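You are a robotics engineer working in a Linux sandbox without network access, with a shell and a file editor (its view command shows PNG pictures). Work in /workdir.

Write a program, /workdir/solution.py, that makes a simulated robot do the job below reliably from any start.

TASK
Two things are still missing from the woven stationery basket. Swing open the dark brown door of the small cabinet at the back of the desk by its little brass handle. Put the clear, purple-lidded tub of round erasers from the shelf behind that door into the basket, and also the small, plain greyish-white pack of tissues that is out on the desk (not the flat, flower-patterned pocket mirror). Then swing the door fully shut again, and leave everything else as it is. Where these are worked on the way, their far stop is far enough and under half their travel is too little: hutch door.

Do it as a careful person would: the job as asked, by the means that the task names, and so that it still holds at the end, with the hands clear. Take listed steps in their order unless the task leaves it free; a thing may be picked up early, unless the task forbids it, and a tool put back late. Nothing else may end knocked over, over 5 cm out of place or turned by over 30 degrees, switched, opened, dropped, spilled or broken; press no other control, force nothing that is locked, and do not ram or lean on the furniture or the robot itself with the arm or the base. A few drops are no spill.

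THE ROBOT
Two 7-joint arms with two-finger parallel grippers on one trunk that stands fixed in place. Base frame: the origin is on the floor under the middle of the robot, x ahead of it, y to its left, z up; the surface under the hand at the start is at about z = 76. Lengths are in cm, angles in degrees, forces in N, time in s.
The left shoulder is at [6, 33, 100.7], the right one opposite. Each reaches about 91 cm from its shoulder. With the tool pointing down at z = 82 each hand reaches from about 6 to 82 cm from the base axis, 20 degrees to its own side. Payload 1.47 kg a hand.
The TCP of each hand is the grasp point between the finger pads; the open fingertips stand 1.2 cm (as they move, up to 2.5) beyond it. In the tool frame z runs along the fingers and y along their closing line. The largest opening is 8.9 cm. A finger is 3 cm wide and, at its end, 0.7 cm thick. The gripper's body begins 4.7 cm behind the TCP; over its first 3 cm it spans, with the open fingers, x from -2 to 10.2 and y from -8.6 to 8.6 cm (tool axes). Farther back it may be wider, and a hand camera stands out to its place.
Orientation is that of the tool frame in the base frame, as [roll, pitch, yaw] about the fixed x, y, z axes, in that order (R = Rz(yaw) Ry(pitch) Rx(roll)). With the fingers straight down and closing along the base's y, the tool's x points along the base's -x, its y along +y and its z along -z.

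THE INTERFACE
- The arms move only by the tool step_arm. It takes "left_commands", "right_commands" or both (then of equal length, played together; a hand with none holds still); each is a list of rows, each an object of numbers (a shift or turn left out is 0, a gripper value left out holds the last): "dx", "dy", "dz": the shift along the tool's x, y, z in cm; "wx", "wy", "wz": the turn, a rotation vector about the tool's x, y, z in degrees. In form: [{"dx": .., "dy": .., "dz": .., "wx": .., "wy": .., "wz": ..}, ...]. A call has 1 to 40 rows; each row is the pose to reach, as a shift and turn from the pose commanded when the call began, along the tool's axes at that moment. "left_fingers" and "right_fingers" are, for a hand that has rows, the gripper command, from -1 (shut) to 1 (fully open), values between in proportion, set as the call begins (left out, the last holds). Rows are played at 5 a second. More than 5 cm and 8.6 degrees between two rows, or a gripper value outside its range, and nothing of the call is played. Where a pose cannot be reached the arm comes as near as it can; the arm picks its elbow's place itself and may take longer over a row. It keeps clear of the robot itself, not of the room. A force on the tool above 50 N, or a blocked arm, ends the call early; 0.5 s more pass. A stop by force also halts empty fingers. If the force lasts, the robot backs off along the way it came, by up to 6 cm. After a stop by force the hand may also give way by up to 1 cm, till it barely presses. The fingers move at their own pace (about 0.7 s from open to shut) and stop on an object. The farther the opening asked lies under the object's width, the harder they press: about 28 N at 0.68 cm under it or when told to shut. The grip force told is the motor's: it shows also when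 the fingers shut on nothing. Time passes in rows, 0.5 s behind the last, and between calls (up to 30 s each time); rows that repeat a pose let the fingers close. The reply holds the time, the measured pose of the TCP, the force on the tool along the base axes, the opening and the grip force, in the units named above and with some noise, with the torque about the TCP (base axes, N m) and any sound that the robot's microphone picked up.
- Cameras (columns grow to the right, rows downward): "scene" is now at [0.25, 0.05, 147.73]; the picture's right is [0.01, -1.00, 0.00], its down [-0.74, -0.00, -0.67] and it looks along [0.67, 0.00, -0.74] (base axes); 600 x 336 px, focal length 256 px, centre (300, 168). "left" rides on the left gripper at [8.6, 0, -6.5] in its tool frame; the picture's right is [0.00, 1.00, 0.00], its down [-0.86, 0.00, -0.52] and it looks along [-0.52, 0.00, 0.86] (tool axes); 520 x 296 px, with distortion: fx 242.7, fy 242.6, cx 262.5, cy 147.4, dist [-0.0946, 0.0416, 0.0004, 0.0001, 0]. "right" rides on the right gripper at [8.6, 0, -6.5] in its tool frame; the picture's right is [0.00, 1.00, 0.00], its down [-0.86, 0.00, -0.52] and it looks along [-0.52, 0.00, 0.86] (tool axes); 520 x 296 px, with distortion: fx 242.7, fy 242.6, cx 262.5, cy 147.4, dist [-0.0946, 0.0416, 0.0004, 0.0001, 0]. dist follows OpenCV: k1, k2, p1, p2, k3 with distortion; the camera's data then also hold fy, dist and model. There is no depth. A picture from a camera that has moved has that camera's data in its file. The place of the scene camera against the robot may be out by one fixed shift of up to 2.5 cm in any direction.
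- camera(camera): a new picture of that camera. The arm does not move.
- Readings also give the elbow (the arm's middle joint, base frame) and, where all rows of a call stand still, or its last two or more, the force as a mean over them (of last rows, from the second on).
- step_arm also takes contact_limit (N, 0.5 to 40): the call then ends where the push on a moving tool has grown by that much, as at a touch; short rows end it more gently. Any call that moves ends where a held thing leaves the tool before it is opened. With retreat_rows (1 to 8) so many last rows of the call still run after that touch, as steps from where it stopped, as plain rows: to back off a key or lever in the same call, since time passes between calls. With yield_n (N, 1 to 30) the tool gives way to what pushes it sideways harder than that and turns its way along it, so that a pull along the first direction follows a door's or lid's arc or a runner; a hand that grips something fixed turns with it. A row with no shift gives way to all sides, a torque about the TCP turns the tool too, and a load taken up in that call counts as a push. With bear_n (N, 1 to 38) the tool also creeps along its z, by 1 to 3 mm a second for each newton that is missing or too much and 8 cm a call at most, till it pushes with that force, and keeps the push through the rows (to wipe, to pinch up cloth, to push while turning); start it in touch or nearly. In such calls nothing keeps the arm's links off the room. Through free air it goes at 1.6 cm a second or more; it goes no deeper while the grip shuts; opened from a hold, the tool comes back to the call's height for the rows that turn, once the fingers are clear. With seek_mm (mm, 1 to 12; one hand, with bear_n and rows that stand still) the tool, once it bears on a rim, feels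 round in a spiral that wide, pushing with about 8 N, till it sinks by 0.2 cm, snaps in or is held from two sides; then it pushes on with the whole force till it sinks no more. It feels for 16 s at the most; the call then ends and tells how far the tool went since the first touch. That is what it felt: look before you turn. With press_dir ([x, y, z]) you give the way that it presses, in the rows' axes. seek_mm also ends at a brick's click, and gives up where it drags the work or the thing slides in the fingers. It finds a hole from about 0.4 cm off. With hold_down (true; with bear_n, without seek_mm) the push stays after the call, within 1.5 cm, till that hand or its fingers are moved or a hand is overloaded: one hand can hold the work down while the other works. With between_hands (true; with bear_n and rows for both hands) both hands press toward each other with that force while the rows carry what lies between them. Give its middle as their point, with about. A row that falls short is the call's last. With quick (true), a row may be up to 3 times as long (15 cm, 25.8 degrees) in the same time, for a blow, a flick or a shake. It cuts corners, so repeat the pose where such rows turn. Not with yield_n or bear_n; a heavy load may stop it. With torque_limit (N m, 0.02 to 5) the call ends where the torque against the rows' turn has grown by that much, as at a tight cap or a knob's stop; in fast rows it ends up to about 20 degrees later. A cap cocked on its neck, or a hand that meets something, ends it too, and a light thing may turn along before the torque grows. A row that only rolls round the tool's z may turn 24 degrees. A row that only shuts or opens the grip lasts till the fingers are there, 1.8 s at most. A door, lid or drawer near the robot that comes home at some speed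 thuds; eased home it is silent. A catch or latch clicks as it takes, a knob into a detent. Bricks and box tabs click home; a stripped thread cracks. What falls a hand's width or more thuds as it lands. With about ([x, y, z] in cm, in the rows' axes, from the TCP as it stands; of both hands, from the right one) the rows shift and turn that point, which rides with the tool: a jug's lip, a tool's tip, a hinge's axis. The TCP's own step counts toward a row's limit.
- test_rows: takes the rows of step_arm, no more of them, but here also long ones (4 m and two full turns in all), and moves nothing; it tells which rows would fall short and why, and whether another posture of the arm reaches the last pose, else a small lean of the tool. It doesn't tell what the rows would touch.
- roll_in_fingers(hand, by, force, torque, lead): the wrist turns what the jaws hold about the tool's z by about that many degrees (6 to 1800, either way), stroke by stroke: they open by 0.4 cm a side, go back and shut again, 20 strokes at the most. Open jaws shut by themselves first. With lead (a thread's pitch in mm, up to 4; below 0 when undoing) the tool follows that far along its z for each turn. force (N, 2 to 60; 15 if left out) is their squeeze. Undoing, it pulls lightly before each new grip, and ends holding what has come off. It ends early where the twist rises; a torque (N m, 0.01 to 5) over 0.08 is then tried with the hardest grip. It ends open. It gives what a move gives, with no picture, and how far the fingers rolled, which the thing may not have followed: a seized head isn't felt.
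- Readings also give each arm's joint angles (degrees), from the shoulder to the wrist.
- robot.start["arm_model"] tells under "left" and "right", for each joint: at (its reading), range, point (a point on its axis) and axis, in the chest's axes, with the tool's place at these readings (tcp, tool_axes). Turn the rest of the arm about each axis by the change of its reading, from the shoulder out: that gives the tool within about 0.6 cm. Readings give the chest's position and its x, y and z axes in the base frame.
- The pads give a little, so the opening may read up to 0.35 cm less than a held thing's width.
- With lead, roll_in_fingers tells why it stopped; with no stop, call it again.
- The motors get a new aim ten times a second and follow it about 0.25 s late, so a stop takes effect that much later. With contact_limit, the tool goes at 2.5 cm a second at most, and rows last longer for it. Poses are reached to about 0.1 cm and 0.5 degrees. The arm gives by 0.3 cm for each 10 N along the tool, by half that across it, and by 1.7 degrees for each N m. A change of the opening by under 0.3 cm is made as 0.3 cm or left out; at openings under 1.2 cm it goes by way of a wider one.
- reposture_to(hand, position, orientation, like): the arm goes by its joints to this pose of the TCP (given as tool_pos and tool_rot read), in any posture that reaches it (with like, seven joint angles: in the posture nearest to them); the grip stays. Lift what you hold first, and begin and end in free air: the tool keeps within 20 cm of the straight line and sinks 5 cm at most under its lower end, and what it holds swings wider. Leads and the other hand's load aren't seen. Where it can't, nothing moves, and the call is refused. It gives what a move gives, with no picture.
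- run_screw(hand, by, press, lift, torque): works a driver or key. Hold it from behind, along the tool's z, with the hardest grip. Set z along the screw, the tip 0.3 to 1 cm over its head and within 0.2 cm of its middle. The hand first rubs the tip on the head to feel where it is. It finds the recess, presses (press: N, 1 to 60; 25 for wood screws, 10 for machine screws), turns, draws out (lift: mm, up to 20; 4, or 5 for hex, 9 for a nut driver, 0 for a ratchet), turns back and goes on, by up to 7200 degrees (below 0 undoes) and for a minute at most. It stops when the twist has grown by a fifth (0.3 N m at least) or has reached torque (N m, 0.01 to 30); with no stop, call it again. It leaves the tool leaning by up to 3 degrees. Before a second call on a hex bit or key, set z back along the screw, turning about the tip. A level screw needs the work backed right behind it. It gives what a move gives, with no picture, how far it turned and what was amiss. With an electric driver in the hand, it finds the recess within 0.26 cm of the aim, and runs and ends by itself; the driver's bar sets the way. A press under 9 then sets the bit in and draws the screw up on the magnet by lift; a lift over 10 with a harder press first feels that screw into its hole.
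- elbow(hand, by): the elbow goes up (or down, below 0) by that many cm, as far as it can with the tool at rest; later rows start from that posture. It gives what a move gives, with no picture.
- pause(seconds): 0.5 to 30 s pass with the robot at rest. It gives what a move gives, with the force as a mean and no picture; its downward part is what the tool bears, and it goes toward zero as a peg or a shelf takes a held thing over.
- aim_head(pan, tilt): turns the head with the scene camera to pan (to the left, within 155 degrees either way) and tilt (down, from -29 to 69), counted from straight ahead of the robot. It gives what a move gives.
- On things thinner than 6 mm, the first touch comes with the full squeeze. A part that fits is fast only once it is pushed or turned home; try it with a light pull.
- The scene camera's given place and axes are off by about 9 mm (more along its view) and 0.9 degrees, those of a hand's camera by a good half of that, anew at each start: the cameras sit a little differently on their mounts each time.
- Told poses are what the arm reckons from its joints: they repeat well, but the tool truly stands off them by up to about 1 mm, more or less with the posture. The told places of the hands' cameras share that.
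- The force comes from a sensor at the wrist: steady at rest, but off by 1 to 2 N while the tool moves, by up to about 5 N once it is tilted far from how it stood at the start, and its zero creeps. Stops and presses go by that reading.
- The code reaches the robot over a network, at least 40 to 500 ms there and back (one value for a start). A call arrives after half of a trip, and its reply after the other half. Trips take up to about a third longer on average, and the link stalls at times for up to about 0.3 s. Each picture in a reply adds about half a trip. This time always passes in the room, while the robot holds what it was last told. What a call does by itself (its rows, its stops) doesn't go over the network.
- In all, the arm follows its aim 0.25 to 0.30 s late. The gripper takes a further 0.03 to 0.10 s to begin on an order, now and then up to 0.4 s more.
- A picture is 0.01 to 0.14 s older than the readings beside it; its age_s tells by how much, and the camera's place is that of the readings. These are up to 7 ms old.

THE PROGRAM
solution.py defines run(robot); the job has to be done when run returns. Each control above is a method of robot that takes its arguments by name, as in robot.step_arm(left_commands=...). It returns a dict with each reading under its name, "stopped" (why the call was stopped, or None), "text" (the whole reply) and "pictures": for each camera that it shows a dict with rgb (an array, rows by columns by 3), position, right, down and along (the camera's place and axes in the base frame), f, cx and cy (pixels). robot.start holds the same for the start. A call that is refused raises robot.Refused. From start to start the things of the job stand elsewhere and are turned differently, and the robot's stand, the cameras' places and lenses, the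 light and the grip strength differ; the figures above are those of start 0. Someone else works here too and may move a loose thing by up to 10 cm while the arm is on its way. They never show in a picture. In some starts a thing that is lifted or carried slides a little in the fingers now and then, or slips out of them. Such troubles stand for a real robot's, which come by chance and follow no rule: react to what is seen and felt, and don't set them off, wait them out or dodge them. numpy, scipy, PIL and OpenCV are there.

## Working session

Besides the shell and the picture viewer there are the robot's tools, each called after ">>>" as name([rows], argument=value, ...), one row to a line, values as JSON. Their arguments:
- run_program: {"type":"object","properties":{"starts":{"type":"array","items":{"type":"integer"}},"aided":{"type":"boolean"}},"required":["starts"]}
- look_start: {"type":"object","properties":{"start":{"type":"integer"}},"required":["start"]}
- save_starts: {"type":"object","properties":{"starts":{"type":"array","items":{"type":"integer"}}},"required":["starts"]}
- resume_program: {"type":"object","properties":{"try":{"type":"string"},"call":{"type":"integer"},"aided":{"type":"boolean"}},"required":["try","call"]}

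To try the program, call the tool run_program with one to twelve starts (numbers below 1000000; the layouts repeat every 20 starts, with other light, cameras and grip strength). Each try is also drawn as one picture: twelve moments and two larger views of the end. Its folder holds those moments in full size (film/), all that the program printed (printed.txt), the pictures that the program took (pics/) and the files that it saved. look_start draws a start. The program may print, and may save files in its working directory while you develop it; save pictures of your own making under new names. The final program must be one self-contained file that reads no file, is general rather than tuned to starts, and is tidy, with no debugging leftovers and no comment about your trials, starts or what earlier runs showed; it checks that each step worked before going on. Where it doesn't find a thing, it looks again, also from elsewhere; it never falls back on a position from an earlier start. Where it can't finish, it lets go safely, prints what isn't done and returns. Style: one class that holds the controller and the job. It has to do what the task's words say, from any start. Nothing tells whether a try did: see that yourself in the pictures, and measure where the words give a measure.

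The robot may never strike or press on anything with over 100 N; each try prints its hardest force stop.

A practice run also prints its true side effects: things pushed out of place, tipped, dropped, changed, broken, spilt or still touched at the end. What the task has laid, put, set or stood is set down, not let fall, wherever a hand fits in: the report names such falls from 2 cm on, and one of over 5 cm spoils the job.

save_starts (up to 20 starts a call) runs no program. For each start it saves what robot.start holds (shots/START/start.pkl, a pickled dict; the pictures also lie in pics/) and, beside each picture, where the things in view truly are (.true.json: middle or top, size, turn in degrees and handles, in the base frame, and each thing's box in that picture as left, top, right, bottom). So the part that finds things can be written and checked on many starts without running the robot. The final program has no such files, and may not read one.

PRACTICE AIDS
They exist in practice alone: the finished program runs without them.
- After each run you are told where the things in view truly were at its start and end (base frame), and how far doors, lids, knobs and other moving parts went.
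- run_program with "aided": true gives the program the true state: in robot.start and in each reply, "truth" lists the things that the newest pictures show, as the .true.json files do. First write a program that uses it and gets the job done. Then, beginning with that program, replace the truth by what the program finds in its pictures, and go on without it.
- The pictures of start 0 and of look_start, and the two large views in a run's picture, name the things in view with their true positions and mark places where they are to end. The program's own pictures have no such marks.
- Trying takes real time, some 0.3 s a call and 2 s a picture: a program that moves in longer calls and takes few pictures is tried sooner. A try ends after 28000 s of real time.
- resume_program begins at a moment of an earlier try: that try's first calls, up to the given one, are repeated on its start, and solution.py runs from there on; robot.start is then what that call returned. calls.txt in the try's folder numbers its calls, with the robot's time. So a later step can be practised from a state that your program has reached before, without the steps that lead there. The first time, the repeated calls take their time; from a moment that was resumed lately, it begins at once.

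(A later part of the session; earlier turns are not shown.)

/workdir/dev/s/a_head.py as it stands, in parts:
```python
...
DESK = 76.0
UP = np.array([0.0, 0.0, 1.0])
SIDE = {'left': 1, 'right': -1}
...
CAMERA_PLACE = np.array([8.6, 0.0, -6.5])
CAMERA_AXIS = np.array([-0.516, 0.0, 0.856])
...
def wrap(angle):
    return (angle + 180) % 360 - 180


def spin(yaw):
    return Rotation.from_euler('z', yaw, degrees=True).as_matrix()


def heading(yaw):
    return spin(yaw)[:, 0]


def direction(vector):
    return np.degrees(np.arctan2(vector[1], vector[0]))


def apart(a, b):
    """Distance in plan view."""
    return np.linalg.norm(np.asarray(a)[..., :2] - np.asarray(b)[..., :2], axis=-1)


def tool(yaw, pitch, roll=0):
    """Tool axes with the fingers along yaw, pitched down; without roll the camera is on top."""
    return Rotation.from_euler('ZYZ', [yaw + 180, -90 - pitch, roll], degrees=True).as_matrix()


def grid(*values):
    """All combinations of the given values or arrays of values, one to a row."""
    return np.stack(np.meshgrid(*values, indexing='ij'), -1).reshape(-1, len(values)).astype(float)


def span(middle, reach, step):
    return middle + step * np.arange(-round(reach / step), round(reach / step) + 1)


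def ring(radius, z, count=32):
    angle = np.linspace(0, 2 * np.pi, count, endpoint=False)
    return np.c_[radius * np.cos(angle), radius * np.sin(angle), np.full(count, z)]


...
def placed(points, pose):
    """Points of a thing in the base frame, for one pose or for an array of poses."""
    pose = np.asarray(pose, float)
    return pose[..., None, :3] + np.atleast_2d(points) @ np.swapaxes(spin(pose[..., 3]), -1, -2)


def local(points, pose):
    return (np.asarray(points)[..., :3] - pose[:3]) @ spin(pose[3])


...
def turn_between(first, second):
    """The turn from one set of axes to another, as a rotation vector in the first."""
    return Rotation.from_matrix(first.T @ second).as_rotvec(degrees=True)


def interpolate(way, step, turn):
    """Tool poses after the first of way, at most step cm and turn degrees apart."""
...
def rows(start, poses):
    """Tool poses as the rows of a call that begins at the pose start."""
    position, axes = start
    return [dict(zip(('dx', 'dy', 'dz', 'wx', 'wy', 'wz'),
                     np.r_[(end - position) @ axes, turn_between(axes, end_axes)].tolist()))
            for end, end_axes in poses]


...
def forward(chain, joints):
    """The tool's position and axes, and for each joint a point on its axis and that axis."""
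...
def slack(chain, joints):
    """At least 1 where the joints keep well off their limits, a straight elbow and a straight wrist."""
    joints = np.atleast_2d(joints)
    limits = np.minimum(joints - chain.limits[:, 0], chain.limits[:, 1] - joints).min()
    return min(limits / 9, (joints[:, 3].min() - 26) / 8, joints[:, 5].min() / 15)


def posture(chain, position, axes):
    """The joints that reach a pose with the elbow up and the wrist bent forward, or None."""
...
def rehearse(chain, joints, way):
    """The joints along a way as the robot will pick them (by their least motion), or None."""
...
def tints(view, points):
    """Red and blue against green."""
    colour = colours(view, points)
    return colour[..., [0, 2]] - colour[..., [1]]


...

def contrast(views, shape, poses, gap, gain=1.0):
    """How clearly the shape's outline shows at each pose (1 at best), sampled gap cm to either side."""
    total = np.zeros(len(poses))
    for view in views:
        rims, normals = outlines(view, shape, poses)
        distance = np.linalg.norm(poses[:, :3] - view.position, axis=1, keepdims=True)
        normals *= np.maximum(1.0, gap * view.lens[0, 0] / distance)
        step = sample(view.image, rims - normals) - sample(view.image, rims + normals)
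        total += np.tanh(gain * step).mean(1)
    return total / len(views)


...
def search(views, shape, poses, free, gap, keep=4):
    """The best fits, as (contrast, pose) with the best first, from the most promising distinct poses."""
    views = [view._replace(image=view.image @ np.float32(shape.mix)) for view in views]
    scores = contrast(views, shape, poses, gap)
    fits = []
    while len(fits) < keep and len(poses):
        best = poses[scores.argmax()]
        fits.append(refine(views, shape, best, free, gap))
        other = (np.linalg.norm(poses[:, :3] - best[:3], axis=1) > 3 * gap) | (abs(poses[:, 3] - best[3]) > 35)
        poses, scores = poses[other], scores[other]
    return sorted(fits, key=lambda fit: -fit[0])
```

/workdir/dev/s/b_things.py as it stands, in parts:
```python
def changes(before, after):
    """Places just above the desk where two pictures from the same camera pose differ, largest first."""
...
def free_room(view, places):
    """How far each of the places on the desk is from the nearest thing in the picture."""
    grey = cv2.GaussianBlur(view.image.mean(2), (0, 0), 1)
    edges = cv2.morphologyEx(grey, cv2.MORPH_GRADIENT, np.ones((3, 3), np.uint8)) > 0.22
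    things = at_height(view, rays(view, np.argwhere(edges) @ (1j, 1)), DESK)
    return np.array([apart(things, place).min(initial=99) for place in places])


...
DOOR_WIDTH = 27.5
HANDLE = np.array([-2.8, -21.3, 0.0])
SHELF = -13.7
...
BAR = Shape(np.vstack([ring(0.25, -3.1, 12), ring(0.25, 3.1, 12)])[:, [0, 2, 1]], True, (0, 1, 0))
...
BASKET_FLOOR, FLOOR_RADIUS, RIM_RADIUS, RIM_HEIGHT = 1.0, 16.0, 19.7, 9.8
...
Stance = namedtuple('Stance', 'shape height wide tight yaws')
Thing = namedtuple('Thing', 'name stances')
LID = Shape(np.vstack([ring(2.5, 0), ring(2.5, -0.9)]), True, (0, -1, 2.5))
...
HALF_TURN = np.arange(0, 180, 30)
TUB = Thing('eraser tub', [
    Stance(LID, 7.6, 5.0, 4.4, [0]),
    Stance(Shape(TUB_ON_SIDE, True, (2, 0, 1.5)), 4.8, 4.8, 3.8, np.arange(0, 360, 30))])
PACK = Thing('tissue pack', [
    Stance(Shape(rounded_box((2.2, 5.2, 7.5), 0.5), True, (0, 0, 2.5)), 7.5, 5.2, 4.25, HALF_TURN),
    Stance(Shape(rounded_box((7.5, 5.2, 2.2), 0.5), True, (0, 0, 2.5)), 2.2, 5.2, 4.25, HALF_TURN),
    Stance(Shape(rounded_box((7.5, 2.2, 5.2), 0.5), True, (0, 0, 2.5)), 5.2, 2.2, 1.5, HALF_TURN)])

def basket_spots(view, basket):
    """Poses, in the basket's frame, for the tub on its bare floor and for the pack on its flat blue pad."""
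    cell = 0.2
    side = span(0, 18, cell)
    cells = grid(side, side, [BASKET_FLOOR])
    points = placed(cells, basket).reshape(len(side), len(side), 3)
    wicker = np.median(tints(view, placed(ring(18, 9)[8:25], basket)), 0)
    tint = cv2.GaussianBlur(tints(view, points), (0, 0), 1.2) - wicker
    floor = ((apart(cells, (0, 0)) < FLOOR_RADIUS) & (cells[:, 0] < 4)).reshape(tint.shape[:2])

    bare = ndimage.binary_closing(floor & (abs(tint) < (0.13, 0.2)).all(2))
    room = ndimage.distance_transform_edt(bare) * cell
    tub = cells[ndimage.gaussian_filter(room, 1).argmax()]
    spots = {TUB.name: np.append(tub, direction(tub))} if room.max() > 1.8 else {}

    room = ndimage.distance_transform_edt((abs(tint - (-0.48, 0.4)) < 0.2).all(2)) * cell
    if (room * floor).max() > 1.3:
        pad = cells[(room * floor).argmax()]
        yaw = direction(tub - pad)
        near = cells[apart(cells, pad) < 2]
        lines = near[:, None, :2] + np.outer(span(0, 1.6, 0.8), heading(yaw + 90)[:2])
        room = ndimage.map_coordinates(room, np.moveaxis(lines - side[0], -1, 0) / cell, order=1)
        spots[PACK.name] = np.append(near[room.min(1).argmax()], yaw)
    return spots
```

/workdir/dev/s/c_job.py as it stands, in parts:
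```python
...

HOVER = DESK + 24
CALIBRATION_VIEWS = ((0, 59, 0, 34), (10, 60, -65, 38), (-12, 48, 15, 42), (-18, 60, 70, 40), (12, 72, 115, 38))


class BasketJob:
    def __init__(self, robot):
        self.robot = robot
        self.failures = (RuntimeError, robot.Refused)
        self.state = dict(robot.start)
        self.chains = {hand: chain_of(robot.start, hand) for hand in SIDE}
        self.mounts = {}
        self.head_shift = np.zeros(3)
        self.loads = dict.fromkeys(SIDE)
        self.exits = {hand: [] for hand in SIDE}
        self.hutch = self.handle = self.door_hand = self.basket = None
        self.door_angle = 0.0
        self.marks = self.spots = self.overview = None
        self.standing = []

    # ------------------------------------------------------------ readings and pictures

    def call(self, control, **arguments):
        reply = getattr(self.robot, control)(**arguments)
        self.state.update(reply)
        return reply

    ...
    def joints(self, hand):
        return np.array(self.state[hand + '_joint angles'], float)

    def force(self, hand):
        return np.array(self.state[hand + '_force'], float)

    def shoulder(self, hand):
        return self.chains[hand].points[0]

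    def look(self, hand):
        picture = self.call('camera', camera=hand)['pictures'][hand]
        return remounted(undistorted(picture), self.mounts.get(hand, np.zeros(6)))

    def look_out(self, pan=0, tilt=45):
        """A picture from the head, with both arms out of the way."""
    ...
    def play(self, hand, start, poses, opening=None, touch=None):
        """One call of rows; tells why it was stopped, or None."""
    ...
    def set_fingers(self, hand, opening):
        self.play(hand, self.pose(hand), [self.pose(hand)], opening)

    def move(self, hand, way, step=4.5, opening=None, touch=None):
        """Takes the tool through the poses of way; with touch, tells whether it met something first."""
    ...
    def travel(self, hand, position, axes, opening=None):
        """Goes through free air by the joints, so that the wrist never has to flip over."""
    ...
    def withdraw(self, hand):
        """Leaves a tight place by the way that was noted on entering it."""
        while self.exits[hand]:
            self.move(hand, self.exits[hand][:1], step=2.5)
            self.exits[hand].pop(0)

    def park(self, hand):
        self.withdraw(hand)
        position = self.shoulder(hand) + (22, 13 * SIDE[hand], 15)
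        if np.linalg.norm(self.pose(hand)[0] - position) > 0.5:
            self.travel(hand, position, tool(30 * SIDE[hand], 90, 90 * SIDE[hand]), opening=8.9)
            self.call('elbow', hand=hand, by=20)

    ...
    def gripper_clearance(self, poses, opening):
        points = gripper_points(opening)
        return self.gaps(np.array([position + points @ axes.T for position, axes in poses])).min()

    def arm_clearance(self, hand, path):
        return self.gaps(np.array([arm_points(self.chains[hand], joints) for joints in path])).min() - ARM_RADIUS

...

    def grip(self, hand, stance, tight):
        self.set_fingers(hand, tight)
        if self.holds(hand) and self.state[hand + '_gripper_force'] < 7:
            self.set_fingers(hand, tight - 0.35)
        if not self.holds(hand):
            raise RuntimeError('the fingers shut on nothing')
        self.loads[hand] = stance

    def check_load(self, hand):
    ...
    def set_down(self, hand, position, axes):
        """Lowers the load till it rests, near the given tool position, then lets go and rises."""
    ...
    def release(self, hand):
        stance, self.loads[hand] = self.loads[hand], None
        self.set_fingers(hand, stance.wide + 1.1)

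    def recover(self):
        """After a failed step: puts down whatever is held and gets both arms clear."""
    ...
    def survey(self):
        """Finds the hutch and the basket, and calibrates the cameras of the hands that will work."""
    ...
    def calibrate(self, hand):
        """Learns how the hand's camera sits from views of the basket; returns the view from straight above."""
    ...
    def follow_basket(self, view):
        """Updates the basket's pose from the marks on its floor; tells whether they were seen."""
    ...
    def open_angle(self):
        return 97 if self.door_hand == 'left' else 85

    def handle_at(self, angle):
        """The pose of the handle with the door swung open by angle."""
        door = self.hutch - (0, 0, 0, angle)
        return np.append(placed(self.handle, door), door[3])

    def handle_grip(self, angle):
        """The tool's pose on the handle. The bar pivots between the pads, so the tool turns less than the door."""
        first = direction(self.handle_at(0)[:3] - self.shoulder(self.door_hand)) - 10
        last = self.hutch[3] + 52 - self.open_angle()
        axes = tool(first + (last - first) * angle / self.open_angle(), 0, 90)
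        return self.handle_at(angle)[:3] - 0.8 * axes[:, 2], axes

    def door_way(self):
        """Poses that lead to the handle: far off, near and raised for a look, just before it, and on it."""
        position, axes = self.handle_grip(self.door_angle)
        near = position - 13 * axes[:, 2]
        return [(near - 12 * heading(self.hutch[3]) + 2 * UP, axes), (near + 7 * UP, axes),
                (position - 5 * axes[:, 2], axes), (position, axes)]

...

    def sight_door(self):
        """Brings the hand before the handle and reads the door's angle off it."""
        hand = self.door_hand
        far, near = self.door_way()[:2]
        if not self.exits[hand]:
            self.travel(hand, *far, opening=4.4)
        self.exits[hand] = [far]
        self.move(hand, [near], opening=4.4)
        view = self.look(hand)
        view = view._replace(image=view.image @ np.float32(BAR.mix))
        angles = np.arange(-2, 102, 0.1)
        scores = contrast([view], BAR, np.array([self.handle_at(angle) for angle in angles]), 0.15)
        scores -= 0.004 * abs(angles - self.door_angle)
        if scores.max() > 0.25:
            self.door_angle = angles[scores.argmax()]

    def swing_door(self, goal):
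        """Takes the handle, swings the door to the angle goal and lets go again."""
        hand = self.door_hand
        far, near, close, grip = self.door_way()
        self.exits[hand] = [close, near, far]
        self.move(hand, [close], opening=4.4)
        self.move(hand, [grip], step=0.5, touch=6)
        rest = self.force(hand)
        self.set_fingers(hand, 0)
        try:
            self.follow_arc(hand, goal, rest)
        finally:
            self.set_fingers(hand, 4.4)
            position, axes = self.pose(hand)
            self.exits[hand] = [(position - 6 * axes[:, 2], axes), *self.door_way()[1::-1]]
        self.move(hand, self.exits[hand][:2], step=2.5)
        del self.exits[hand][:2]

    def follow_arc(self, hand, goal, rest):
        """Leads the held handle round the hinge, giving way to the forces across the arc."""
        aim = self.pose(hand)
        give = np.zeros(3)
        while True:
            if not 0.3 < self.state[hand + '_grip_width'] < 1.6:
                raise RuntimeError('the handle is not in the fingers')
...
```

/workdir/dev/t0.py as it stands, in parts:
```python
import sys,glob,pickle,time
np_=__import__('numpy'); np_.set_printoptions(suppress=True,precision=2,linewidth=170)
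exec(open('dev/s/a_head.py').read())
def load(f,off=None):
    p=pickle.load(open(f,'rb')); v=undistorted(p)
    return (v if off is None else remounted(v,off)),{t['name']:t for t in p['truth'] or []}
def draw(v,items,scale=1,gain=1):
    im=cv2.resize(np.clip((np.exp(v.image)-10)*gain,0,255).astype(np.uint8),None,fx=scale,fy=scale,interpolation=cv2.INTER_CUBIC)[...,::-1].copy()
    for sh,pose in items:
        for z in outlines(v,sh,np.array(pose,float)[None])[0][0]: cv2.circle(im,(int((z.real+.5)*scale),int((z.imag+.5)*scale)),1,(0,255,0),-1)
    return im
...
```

```bash
cd /workdir; python3 - <<'E'
s=open('dev/s/c_job.py').read()
i=s.index("    def sight_door(self):")
s=s[:i]+'''    def sight_door(self):
        """Brings the hand before the handle and reads the door's angle off it."""
        hand = self.door_hand
        for _ in range(3):
            far, near = self.door_way()[:2]
            if not self.exits[hand]:
                self.travel(hand, *far, opening=4.4)
            self.exits[hand] = [far]
            self.move(hand, [near], opening=4.4)
            angles = np.arange(-2, 102, 0.1)
            poses = np.array([self.handle_at(angle) for angle in angles])
            scores = contrast(mixed([self.look(hand)], BAR), BAR, poses, 0.15) - 0.004 * abs(angles - self.door_angle)
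            expected = self.door_angle
            if scores.max() > 0.25:
                self.door_angle = angles[scores.argmax()]
            if abs(self.door_angle - expected) < 5:
                return
            self.withdraw(hand)
        raise RuntimeError('the handle does not stay where it is seen')

    def set_door(self, goal, tolerance):
        """Swings the door to the angle goal and tells whether it is seen to be there."""
        for _ in range(4):
            try:
                self.sight_door()
                if abs(max(self.door_angle, 0) - goal) < tolerance:
                    return True
                self.swing_door(goal)
            except self.failures as trouble:
                print(f'Door: {trouble}.')
                self.recover()
        return False

    def swing_door(self, goal):
        """Takes the handle, leads it to the angle goal and lets go again."""
        hand = self.door_hand
        far, near, close, grip = self.door_way()
        self.exits[hand] = [close, near, far]
        self.move(hand, [close], opening=4.4)
        self.move(hand, [grip], step=0.5, touch=6)
        rest = self.force(hand)
        self.set_fingers(hand, 0)
        try:
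            self.follow_arc(hand, goal, rest)
        finally:
            self.set_fingers(hand, 4.4)
            position, axes = self.pose(hand)
            self.exits[hand] = [(position - 6 * axes[:, 2], axes), *self.door_way()[1::-1]]
        self.move(hand, self.exits[hand][:2], step=2.5)
        del self.exits[hand][:2]

    def follow_arc(self, hand, goal, rest):
        """Leads the handle round the hinge, giving way across the arc; a door that shuts is pressed home."""
        angle, aim = self.door_angle, self.handle_grip(self.door_angle)
        stops = [stop for stop in range(4, 90, 13) if min(angle, goal) + 2 < stop < max(angle, goal) - 2]
        stops = sorted([*stops, goal], reverse=goal < angle) + ([] if goal else list(-np.arange(0.5, 7, 0.5)))
        lever, give, clicked = direction(self.handle) + self.hutch[3], np.zeros(3), False
        for stop in stops:
            if not 0.3 < self.state[hand + '_grip_width'] < 1.6:
                raise RuntimeError('the handle is not in the fingers')
            push = (self.force(hand) - rest) @ spin(lever - angle)
            if stop < 0 and -push[1] > (5 if clicked else 32):
                break
            give += 0.014 * push * (1, 0, 1)
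            pace = 0.5 if max(angle, stop) < 7 else 4
            poses = []
            for between in np.linspace(angle, stop, int(np.ceil(abs(stop - angle) / pace)) + 1)[1:]:
                position, axes = self.handle_grip(between)
                poses.append((position + spin(lever - between) @ give, axes))
            stopped = self.play(hand, aim, poses)
            angle, aim, clicked = stop, poses[-1], clicked or 'click' in self.state['text']
            position, axes = self.pose(hand)
            self.door_angle = max(wrap(lever - direction(position + 0.8 * axes[:, 2] - self.hutch[:3])), 0)
            if stopped or self.door_angle - max(angle, 0) > 6 or angle - self.door_angle > 6:
                raise RuntimeError(f'the door does not follow ({stopped})')

    # ------------------------------------------------------------ the shelf

    def spot_on_shelf(self, view):
        poses = grid(np.arange(3, 20, 0.8), np.arange(2.5 - DOOR_WIDTH, -2, 0.8), [SHELF + TUB.stances[0].height], [0])
        poses[:, :3] = placed(poses[:, :3], self.hutch)
        score, lid = search([view], LID, poses, (0, 1), 0.7, 2)[0]
        return lid if score > 0.65 else None

    def shelf_way(self, lid, yaw, pitch):
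        """Poses from before the open door to a grip on the side of the tub."""
        axes, ahead = tool(yaw, pitch), heading(yaw)
        grip = lid[:3] - 3.1 * UP - 1.2 * ahead
        far = grip - 18 * ahead + 8 * UP
        door_edge = -DOOR_WIDTH * np.cos(np.radians(self.door_angle))
        stage = placed((-31, min(local(far, self.hutch)[1], door_edge - 15), 11), self.hutch)[0]
        return [(position, axes) for position in (stage, far, grip - 9 * ahead + 1.2 * UP, grip - 5 * ahead, grip)]

    def plan_shelf(self, hand, lid):
        """The yaw and pitch of the tool that leave most room on the way to the tub."""
        chain, plans = self.chains[hand], []
        for pitch, yaw in itertools.product((20, 25, 30), range(-40, 41, 5)):
            way = self.shelf_way(lid, yaw, pitch)
            clearance = self.gripper_clearance(interpolate(way, 2, 8), SHELF_OPENING)
            start = posture(chain, *way[0]) if clearance > -0.3 else None
            path = None if start is None else rehearse(chain, start, way)
            if path is not None:
                merit = min(clearance, self.arm_clearance(hand, path) - 0.5, 3 * slack(chain, path) - 1.5, 2)
                plans.append((merit - 0.02 * abs(pitch - 25) - 0.005 * abs(yaw), yaw, pitch))
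        if not plans or max(plans)[0] < -0.8:
            raise RuntimeError('there is no room to reach the tub on its shelf')
        return max(plans)[1:]

    def fetch_from_shelf(self, lid):
        """Takes the tub from the side and stands it on the desk, where a hand can take it from above."""
        hand, stance = self.door_hand, TUB.stances[0]
        approach = self.plan_shelf(hand, lid)
        planned, way = lid, self.shelf_way(lid, *approach)
        self.travel(hand, *way[0], opening=SHELF_OPENING)
        self.call('elbow', hand=hand, by=20)
        for step in (1, 2, 3):
            self.exits[hand] = way[step - 1::-1]
            self.move(hand, [way[step]], step=3)
            poses = lid + grid(span(0, 4, 0.7), span(0, 4, 0.7), [0], [0])
            score, lid = search([self.look(hand)], LID, poses, (0, 1, 2), 0.6, 2)[0]
            if score < 0.6 or apart(lid, planned) > 2.5:
                raise RuntimeError('the tub is no longer where it was seen')
            lid[2] = planned[2]
            way = self.shelf_way(lid, *approach)
        self.exits[hand] = way[2::-1]
        self.move(hand, [way[3]])
        if self.move(hand, [way[4]], step=0.5, touch=5):
            raise RuntimeError('the hand met something on the shelf')
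        self.grip(hand, stance, 4.0, 4.5)
        self.move(hand, [(way[4][0] + 1.2 * UP, way[4][1])], step=0.6)
        self.move(hand, way[2:0:-1], step=2)
        del self.exits[hand][:2]
        self.set_on_desk(hand)

    # ------------------------------------------------------------ the desk

    def plan_set_down(self, hand):
        """A way for the load to a free place on the desk in easy reach of the right hand; it keeps its tilt."""
        chain, start = self.chains[hand], self.pose(hand)
        places = grid(span(38, 8, 4), span(-15, 45, 5), [DESK + self.loads[hand].hang])
        reach = apart(places, self.shoulder('right'))
        places = places[(free_room(self.overview, places) > 7) & (reach > 28) & (reach < 60)]
        options = sorted(itertools.product(places, range(-90, 91, 15)),
                         key=lambda option: apart(option[0], start[0]) + 0.15 * abs(option[1]))
        for before, ease in (([], 1.3), (self.exits[hand], 1.3), ([], 0.7)):
            for place, turn in options:
                axes = spin(turn) @ start[1]
                way = [*before, (np.append(place[:2], HOVER - 3), axes), (place + 2 * UP, axes)]
                if self.gripper_clearance(interpolate([start, *way], 4, 15), SHELF_OPENING) < 2.5:
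                    continue
                path = rehearse(chain, self.joints(hand), way)
                if (path is not None and slack(chain, path) > ease and self.arm_clearance(hand, path) > 2
                        and self.in_reach(hand, way)):
                    return way[:-1], (place, axes)
        raise RuntimeError('there is no free place on the desk in reach')

    def in_reach(self, hand, way):
        reply = self.robot.test_rows(**{hand + '_commands': rows(self.pose(hand), way)})
        return 'fall short' not in reply['text']

    def set_on_desk(self, hand):
        way, end = self.plan_set_down(hand)
        self.exits[hand] = []
        self.move(hand, way, step=3.5)
        self.set_down(hand, *end)

    def spot_on_desk(self, thing, view, passed_over):
        """Where on the desk the thing stands; None if it isn't seen there."""
        stance = thing.stances[0]
        poses = grid(span(46, 30, 1), span(self.basket[1] + 10, 60, 1), [DESK + stance.height], stance.yaws[::2])
        poses = poses[apart(poses, self.basket) > RIM_RADIUS]
        for score, pose in search([view], stance.shape, poses, (0, 1, 3)[:min(len(stance.yaws) + 1, 3)], 0.8, 6):
            if score > 0.75 and looks_like(thing, view, pose) and all(apart(pose, place) > 3 for place in passed_over):
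                return pose
        return None

    def sight_on_desk(self, hand, thing, near):
        """The stance and pose of the thing in a new picture of the hand, or None."""
        view, fits = self.look(hand), []
        for stance in thing.stances:
            poses = grid(span(near[0], 7, 0.9), span(near[1], 7, 0.9), [DESK + stance.height], stance.yaws)
            score, pose = search([view], stance.shape, poses, (0, 1, 3)[:min(len(stance.yaws) + 1, 3)], 0.7, 3)[0]
            if score > 0.6 and looks_like(thing, view, pose):
                fits.append((score, stance, pose))
        return max(fits, key=lambda fit: fit[0])[1:] if fits else None

    def downward(self, hand, position, yaws, opening):
        """Straight-down tool axes at one of the yaws (the earlier the better) that reach position with room."""
        chain, options = self.chains[hand], []
        for rank, yaw in enumerate(yaws):
            axes = tool(yaw, 90)
            low, high = posture(chain, position, axes), posture(chain, np.append(position[:2], HOVER), axes)
            if low is not None and high is not None:
                column = [(position + height * UP, axes) for height in range(0, 18, 3)]
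                clearance = min(self.gripper_clearance(column, opening), self.arm_clearance(hand, [low, high]))
                merit = min(clearance, 0.5) + min(slack(chain, [low, high]), 1) - 0.03 * rank
                options.append((merit, yaw))
        return tool(max(options)[1], 90) if options and max(options)[0] > 0 else None

    def grasp(self, hand, stance, pose):
        """The tool's pose for taking a thing from above, or None if this hand can't."""
        position = np.append(pose[:2], DESK + max(stance.height - 1.4, 2.6))
        yaws = pose[3] + np.arange(0, 360, 180 if len(stance.yaws) > 1 else 30)
        wanted = self.grasp_yaw + direction(position - self.shoulder(hand))
        axes = self.downward(hand, position, sorted(yaws, key=lambda yaw: abs(wrap(yaw - wanted))), stance.wide + 2.6)
        return None if axes is None else (position, axes)

    def pick(self, thing, pose):
        """Takes the thing off the desk from above; returns the hand that has it, or None if it isn't there."""
        stance = thing.stances[0]
        hand = next((hand for hand in ('right', 'left') if self.grasp(hand, stance, pose)), None)
        if hand is None:
            raise RuntimeError(f'neither hand reaches the {thing.name}')
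        if hand not in self.mounts:
            self.calibrate(hand)
            self.park(hand)
        height = HOVER
        for _ in range(5):
            position, axes = self.grasp(hand, stance, pose) or (None, None)
            if position is None:
                raise RuntimeError(f'the {hand} hand does not reach the {thing.name}')
            above = np.append(position[:2], HOVER), axes
            if np.linalg.norm(turn_between(self.pose(hand)[1], axes)) > 20 or not self.exits[hand]:
                self.withdraw(hand)
                self.travel(hand, *above, opening=8.9)
            self.exits[hand] = [above]
            self.move(hand, [(np.append(position[:2], height), axes)], step=3)
            seen = self.sight_on_desk(hand, thing, pose)
            if seen is None:
                return None
            (stance, pose), close = seen, height < HOVER
            if close and apart(pose, position) < 1.5:
                break
            height = DESK + max(stance.height, 5) + 5.5
        else:
            raise RuntimeError(f'the {thing.name} does not stay in its place')
        position = np.append(pose[:2], DESK + max(stance.height - 1.4, 2.6))
        yaw = direction(axes[:, 0])
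        axes = tool(yaw + wrap(2 * (pose[3] - yaw)) / 2, 90) if len(stance.yaws) > 1 else axes
        self.move(hand, [(np.append(position[:2], DESK + stance.height + 3.5), axes)], opening=stance.wide + 2.6)
        if self.move(hand, [(position, axes)], step=0.5, touch=5):
            raise RuntimeError(f'the fingers landed on something by the {thing.name}')
        self.grip(hand, stance, stance.tight, position[2] - DESK)
        self.move(hand, [(position + 2 * UP, axes)], step=1)
        self.withdraw(hand)
        return hand

    # ------------------------------------------------------------ the basket

    def basket_pose(self, hand, thing):
        """The tool's pose for setting its load down in the basket, or None if this hand can't."""
        load = self.loads[hand]
        if load.stance is thing.stances[0] and thing.name in self.spots:
            *spot, yaw = self.spots[thing.name]
            yaws = [yaw + turn + half for turn in (0, 8, -8, 16, -16, 24, -24) for half in (0, 180)]
        else:
            spot, yaws = (-5, -3 if thing is TUB else 3, BASKET_FLOOR + 0.8), range(0, 360, 30)
        position = placed(spot, self.basket)[0] + load.hang * UP
        axes = self.downward(hand, position, np.add(yaws, self.basket[3]), load.stance.wide + 1.1)
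        return None if axes is None else (position, axes)

    def put_in_basket(self, hand, thing):
        height = HOVER
        for _ in range(4):
            position, axes = self.basket_pose(hand, thing) or (None, None)
            if position is None:
                raise RuntimeError(f'the {hand} hand does not reach into the basket')
            self.travel(hand, np.append(position[:2], height), axes)
            before = self.basket
            if not self.follow_basket(self.look(hand)):
                height += 6
            elif apart(self.basket, before) < 1.5 and abs(self.basket[3] - before[3]) < 6:
                position = placed(local(position, before), self.basket)[0]
                self.move(hand, [(np.append(position[:2], HOVER - 3), axes)])
                self.set_down(hand, position, axes)
                return
        raise RuntimeError('the basket is not where it was')

    # ------------------------------------------------------------ the whole

    def carry(self, thing, pose):
        """Takes the thing from the desk to the basket, or else nearer to the right hand; tells which."""
        hand = self.pick(thing, pose)
        if hand is None:
            return 'missed'
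        if hand == 'left' and self.basket_pose(hand, thing) is None:
            self.set_on_desk(hand)
            return 'moved'
        self.put_in_basket(hand, thing)
        return 'delivered'

    def stow(self, thing):
        """Gets the thing into the basket from wherever it is, and tells whether it is seen to be there."""
        before, passed_over, outcome = None, [], None
        for _ in range(10):
            try:
                view = self.overview = self.look_out()
                before = before or view
                news = changes(before, view)
                in_basket = apart(news, self.basket) < RIM_RADIUS
                if outcome == 'delivered' and in_basket.any():
                    return True
                outcome = None
                lid = self.spot_on_shelf(view) if thing is TUB else None
                if lid is not None:
                    pack = self.spot_on_desk(PACK, view, [])
                    self.standing = [] if pack is None else [pack[:3]]
                    self.fetch_from_shelf(lid)
                    continue
                pose = self.spot_on_desk(thing, view, passed_over)
                if pose is None:
                    return False
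                outcome = self.carry(thing, pose)
                if outcome == 'missed':
                    passed_over.append(pose)
            except self.failures as trouble:
                print(f'{thing.name.capitalize()}: {trouble}.')
                self.recover()
        return False

    def run(self):
        left_to_do = ['open the door', f'stow the {TUB.name}', f'stow the {PACK.name}', 'shut the door']
        try:
            self.survey()
            if self.set_door(self.open_angle(), 8):
                left_to_do.remove('open the door')
            for thing in (TUB, PACK):
                self.standing = []
                if self.stow(thing):
                    left_to_do.remove(f'stow the {thing.name}')
            if self.set_door(0, 0.7):
                left_to_do.remove('shut the door')
            self.recover()
        except self.failures as trouble:
            print(f'Giving up: {trouble}.')
        print('Not done: ' + ', '.join(left_to_do) + '.' if left_to_do else 'All done.')


def run(robot):
    BasketJob(robot).run()
'''
s=s.replace('''    def grip(self, hand, stance, tight):''','''    def grip(self, hand, stance, tight, hang):''').replace("self.loads[hand] = stance\n","self.loads[hand] = Load(stance, hang)\n")
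s=s.replace('''        stance, self.loads[hand] = self.loads[hand], None
        self.set_fingers(hand, stance.wide + 1.1)''','''        load, self.loads[hand] = self.loads[hand], None
        self.set_fingers(hand, load.stance.wide + 1.1)''')
s=s.replace("HOVER = DESK + 24\n","HOVER = DESK + 24\nSHELF_OPENING = 5.7\nLoad = namedtuple('Load', 'stance hang')\n")
s=s.replace("        self.standing = []\n\n    # ---","        self.standing = []\n        self.grasp_yaw = 120\n\n    # ---",1)
open('dev/s/c_job.py','w').write(s)

s=open('dev/s/a_head.py').read()
s=s.replace('''    views = [view._replace(image=view.image @ np.float32(shape.mix)) for view in views]
''','''    views = mixed(views, shape)
''').replace('''def contrast(''','''def mixed(views, shape):
    return [view._replace(image=view.image @ np.float32(shape.mix)) for view in views]


def contrast(''')
open('dev/s/a_head.py','w').write(s)

s=open('dev/s/b_things.py').read()
s=s.replace("namedtuple('Thing', 'name stances')","namedtuple('Thing', 'name purple stances')")
s=s.replace("Thing('eraser tub', [","Thing('eraser tub', (0.06, 1.0), [").replace("Thing('tissue pack', [","Thing('tissue pack', (-0.08, 0.06), [")
s=s.replace('''def basket_spots(''','''def purpleness(view, pose):
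    top = tints(view, placed(ring(0.7, 0, 8), pose))
    desk = tints(view, pose[:3] * (1, 1, 0) + ring(7, DESK))
    return np.median(top.mean(1)) - np.median(desk.mean(1))


def looks_like(thing, view, pose):
    return thing.purple[0] < purpleness(view, pose) < thing.purple[1]


def basket_spots(''')
open('dev/s/b_things.py','w').write(s)
E
cat > dev/build.sh <<'E'
#!/bin/bash
# build.sh [dev-suffix-file]
cd /workdir; cat dev/s/a_head.py dev/s/b_things.py dev/s/c_job.py > dev/sol.py
if [ -n "$1" ]; then cat dev/sol.py "$@" > solution.py; else cp dev/sol.py solution.py; fi
python3 -m py_compile solution.py
E
chmod +x dev/build.sh; dev/build.sh; sed -i "s#dev/s/a_head.py#dev/sol.py#" dev/t0.py
cat > dev/t3.py <<'E'
exec(open('dev/t0.py').read())
np.set_printoptions(precision=1)
class Fake:
    Refused=ValueError
    def __init__(s): s.start=pickle.load(open('shots/0/start.pkl','rb'))
    def test_rows(s,**k): return {'text':''}
def mk(dy,dx=0):
    j=BasketJob(Fake()); j.hutch=np.array([88.9+dx,34.8+dy,107,0]); j.basket=np.array([68.5+dx,-10.5+dy,76,0]); j.handle=HANDLE
    j.door_hand='left' if 13.5+dy>-8 else 'right'; return j
def setq(j,h,q):
    p,R=forward(j.chains[h],q)[:2]; j.state[h+'_joint angles']=q; j.state[h+'_tool_pos']=p; j.state[h+'_tool_rot']=Rotation.from_matrix(R).as_euler('xyz',degrees=True)
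def sweep(j,h,a,b):
    path=np.linspace(a,b,30); return min(j.gripper_clearance([forward(j.chains[h],q)[:2] for q in path],8.9),j.arm_clearance(h,path))
def parkq(j,h): return posture(j.chains[h],j.shoulder(h)+(22,13*SIDE[h],15),tool(30*SIDE[h],90,90*SIDE[h]))
if __name__=='__main__':
  for dy in (10,5,0,-10,-20,-30):
    j=mk(dy)
    for h in {'right',j.door_hand}:
        side=SIDE[h]; q0=parkq(j,h); target=placed((-5,10 if h=='left' else -5,2),j.basket)[0]; out=[]
        for yaw,pitch,roll,distance in CALIBRATION_VIEWS:
            axes=tool(direction(target-j.shoulder(h))+side*yaw,pitch,side*roll); p=target-axes@(CAMERA_PLACE+distance*CAMERA_AXIS); q=posture(j.chains[h],p,axes)
            if q is None: out.append('None'); continue
            out.append('%s c%.0f'%(q[3:].round().astype(int),sweep(j,h,q0,q))); q0=q
        print(dy,h[0],*out)
    h=j.door_hand; axes=tool(-38,0,90); aside=placed((0,-DOOR_WIDTH/2,5),j.hutch)[0]-axes@(CAMERA_PLACE+38*CAMERA_AXIS); q0=parkq(j,h); out=[]
    for p,R in ((aside,axes),j.door_way()[0]):
        q=posture(j.chains[h],p,R); out.append('None' if q is None else '%s c%.0f'%(q.round().astype(int),sweep(j,h,q0,q))); q0=q if q is not None else q0
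    j.door_angle=j.open_angle(); q=posture(j.chains[h],*j.door_way()[0]); print('   door',*out,q.round(),sweep(j,h,parkq(j,h),q).round(1))
E
python3 dev/t3.py
```

```text
10 l [120   0  28   0] c14 [130  -1  31  67] c13 [135  20  24 -42] c12 [133   9  34 -87] c11 [115 -11  50 -81] c11
10 r [117   0  29   0] c14 [127  -1  31  67] c13 [132  20  24 -42] c12 [130  10  34 -88] c11 [112 -11  50 -82] c10Traceback (most recent call last):
  File "/workdir/dev/t3.py", line 28, in <module>
    j.door_angle=j.open_angle(); q=posture(j.chains[h],*j.door_way()[0]); print('   door',*out,q.round(),sweep(j,h,parkq(j,h),q).round(1))
                                                                                               ^^^^^^^
AttributeError: 'NoneType' object has no attribute 'round'
```

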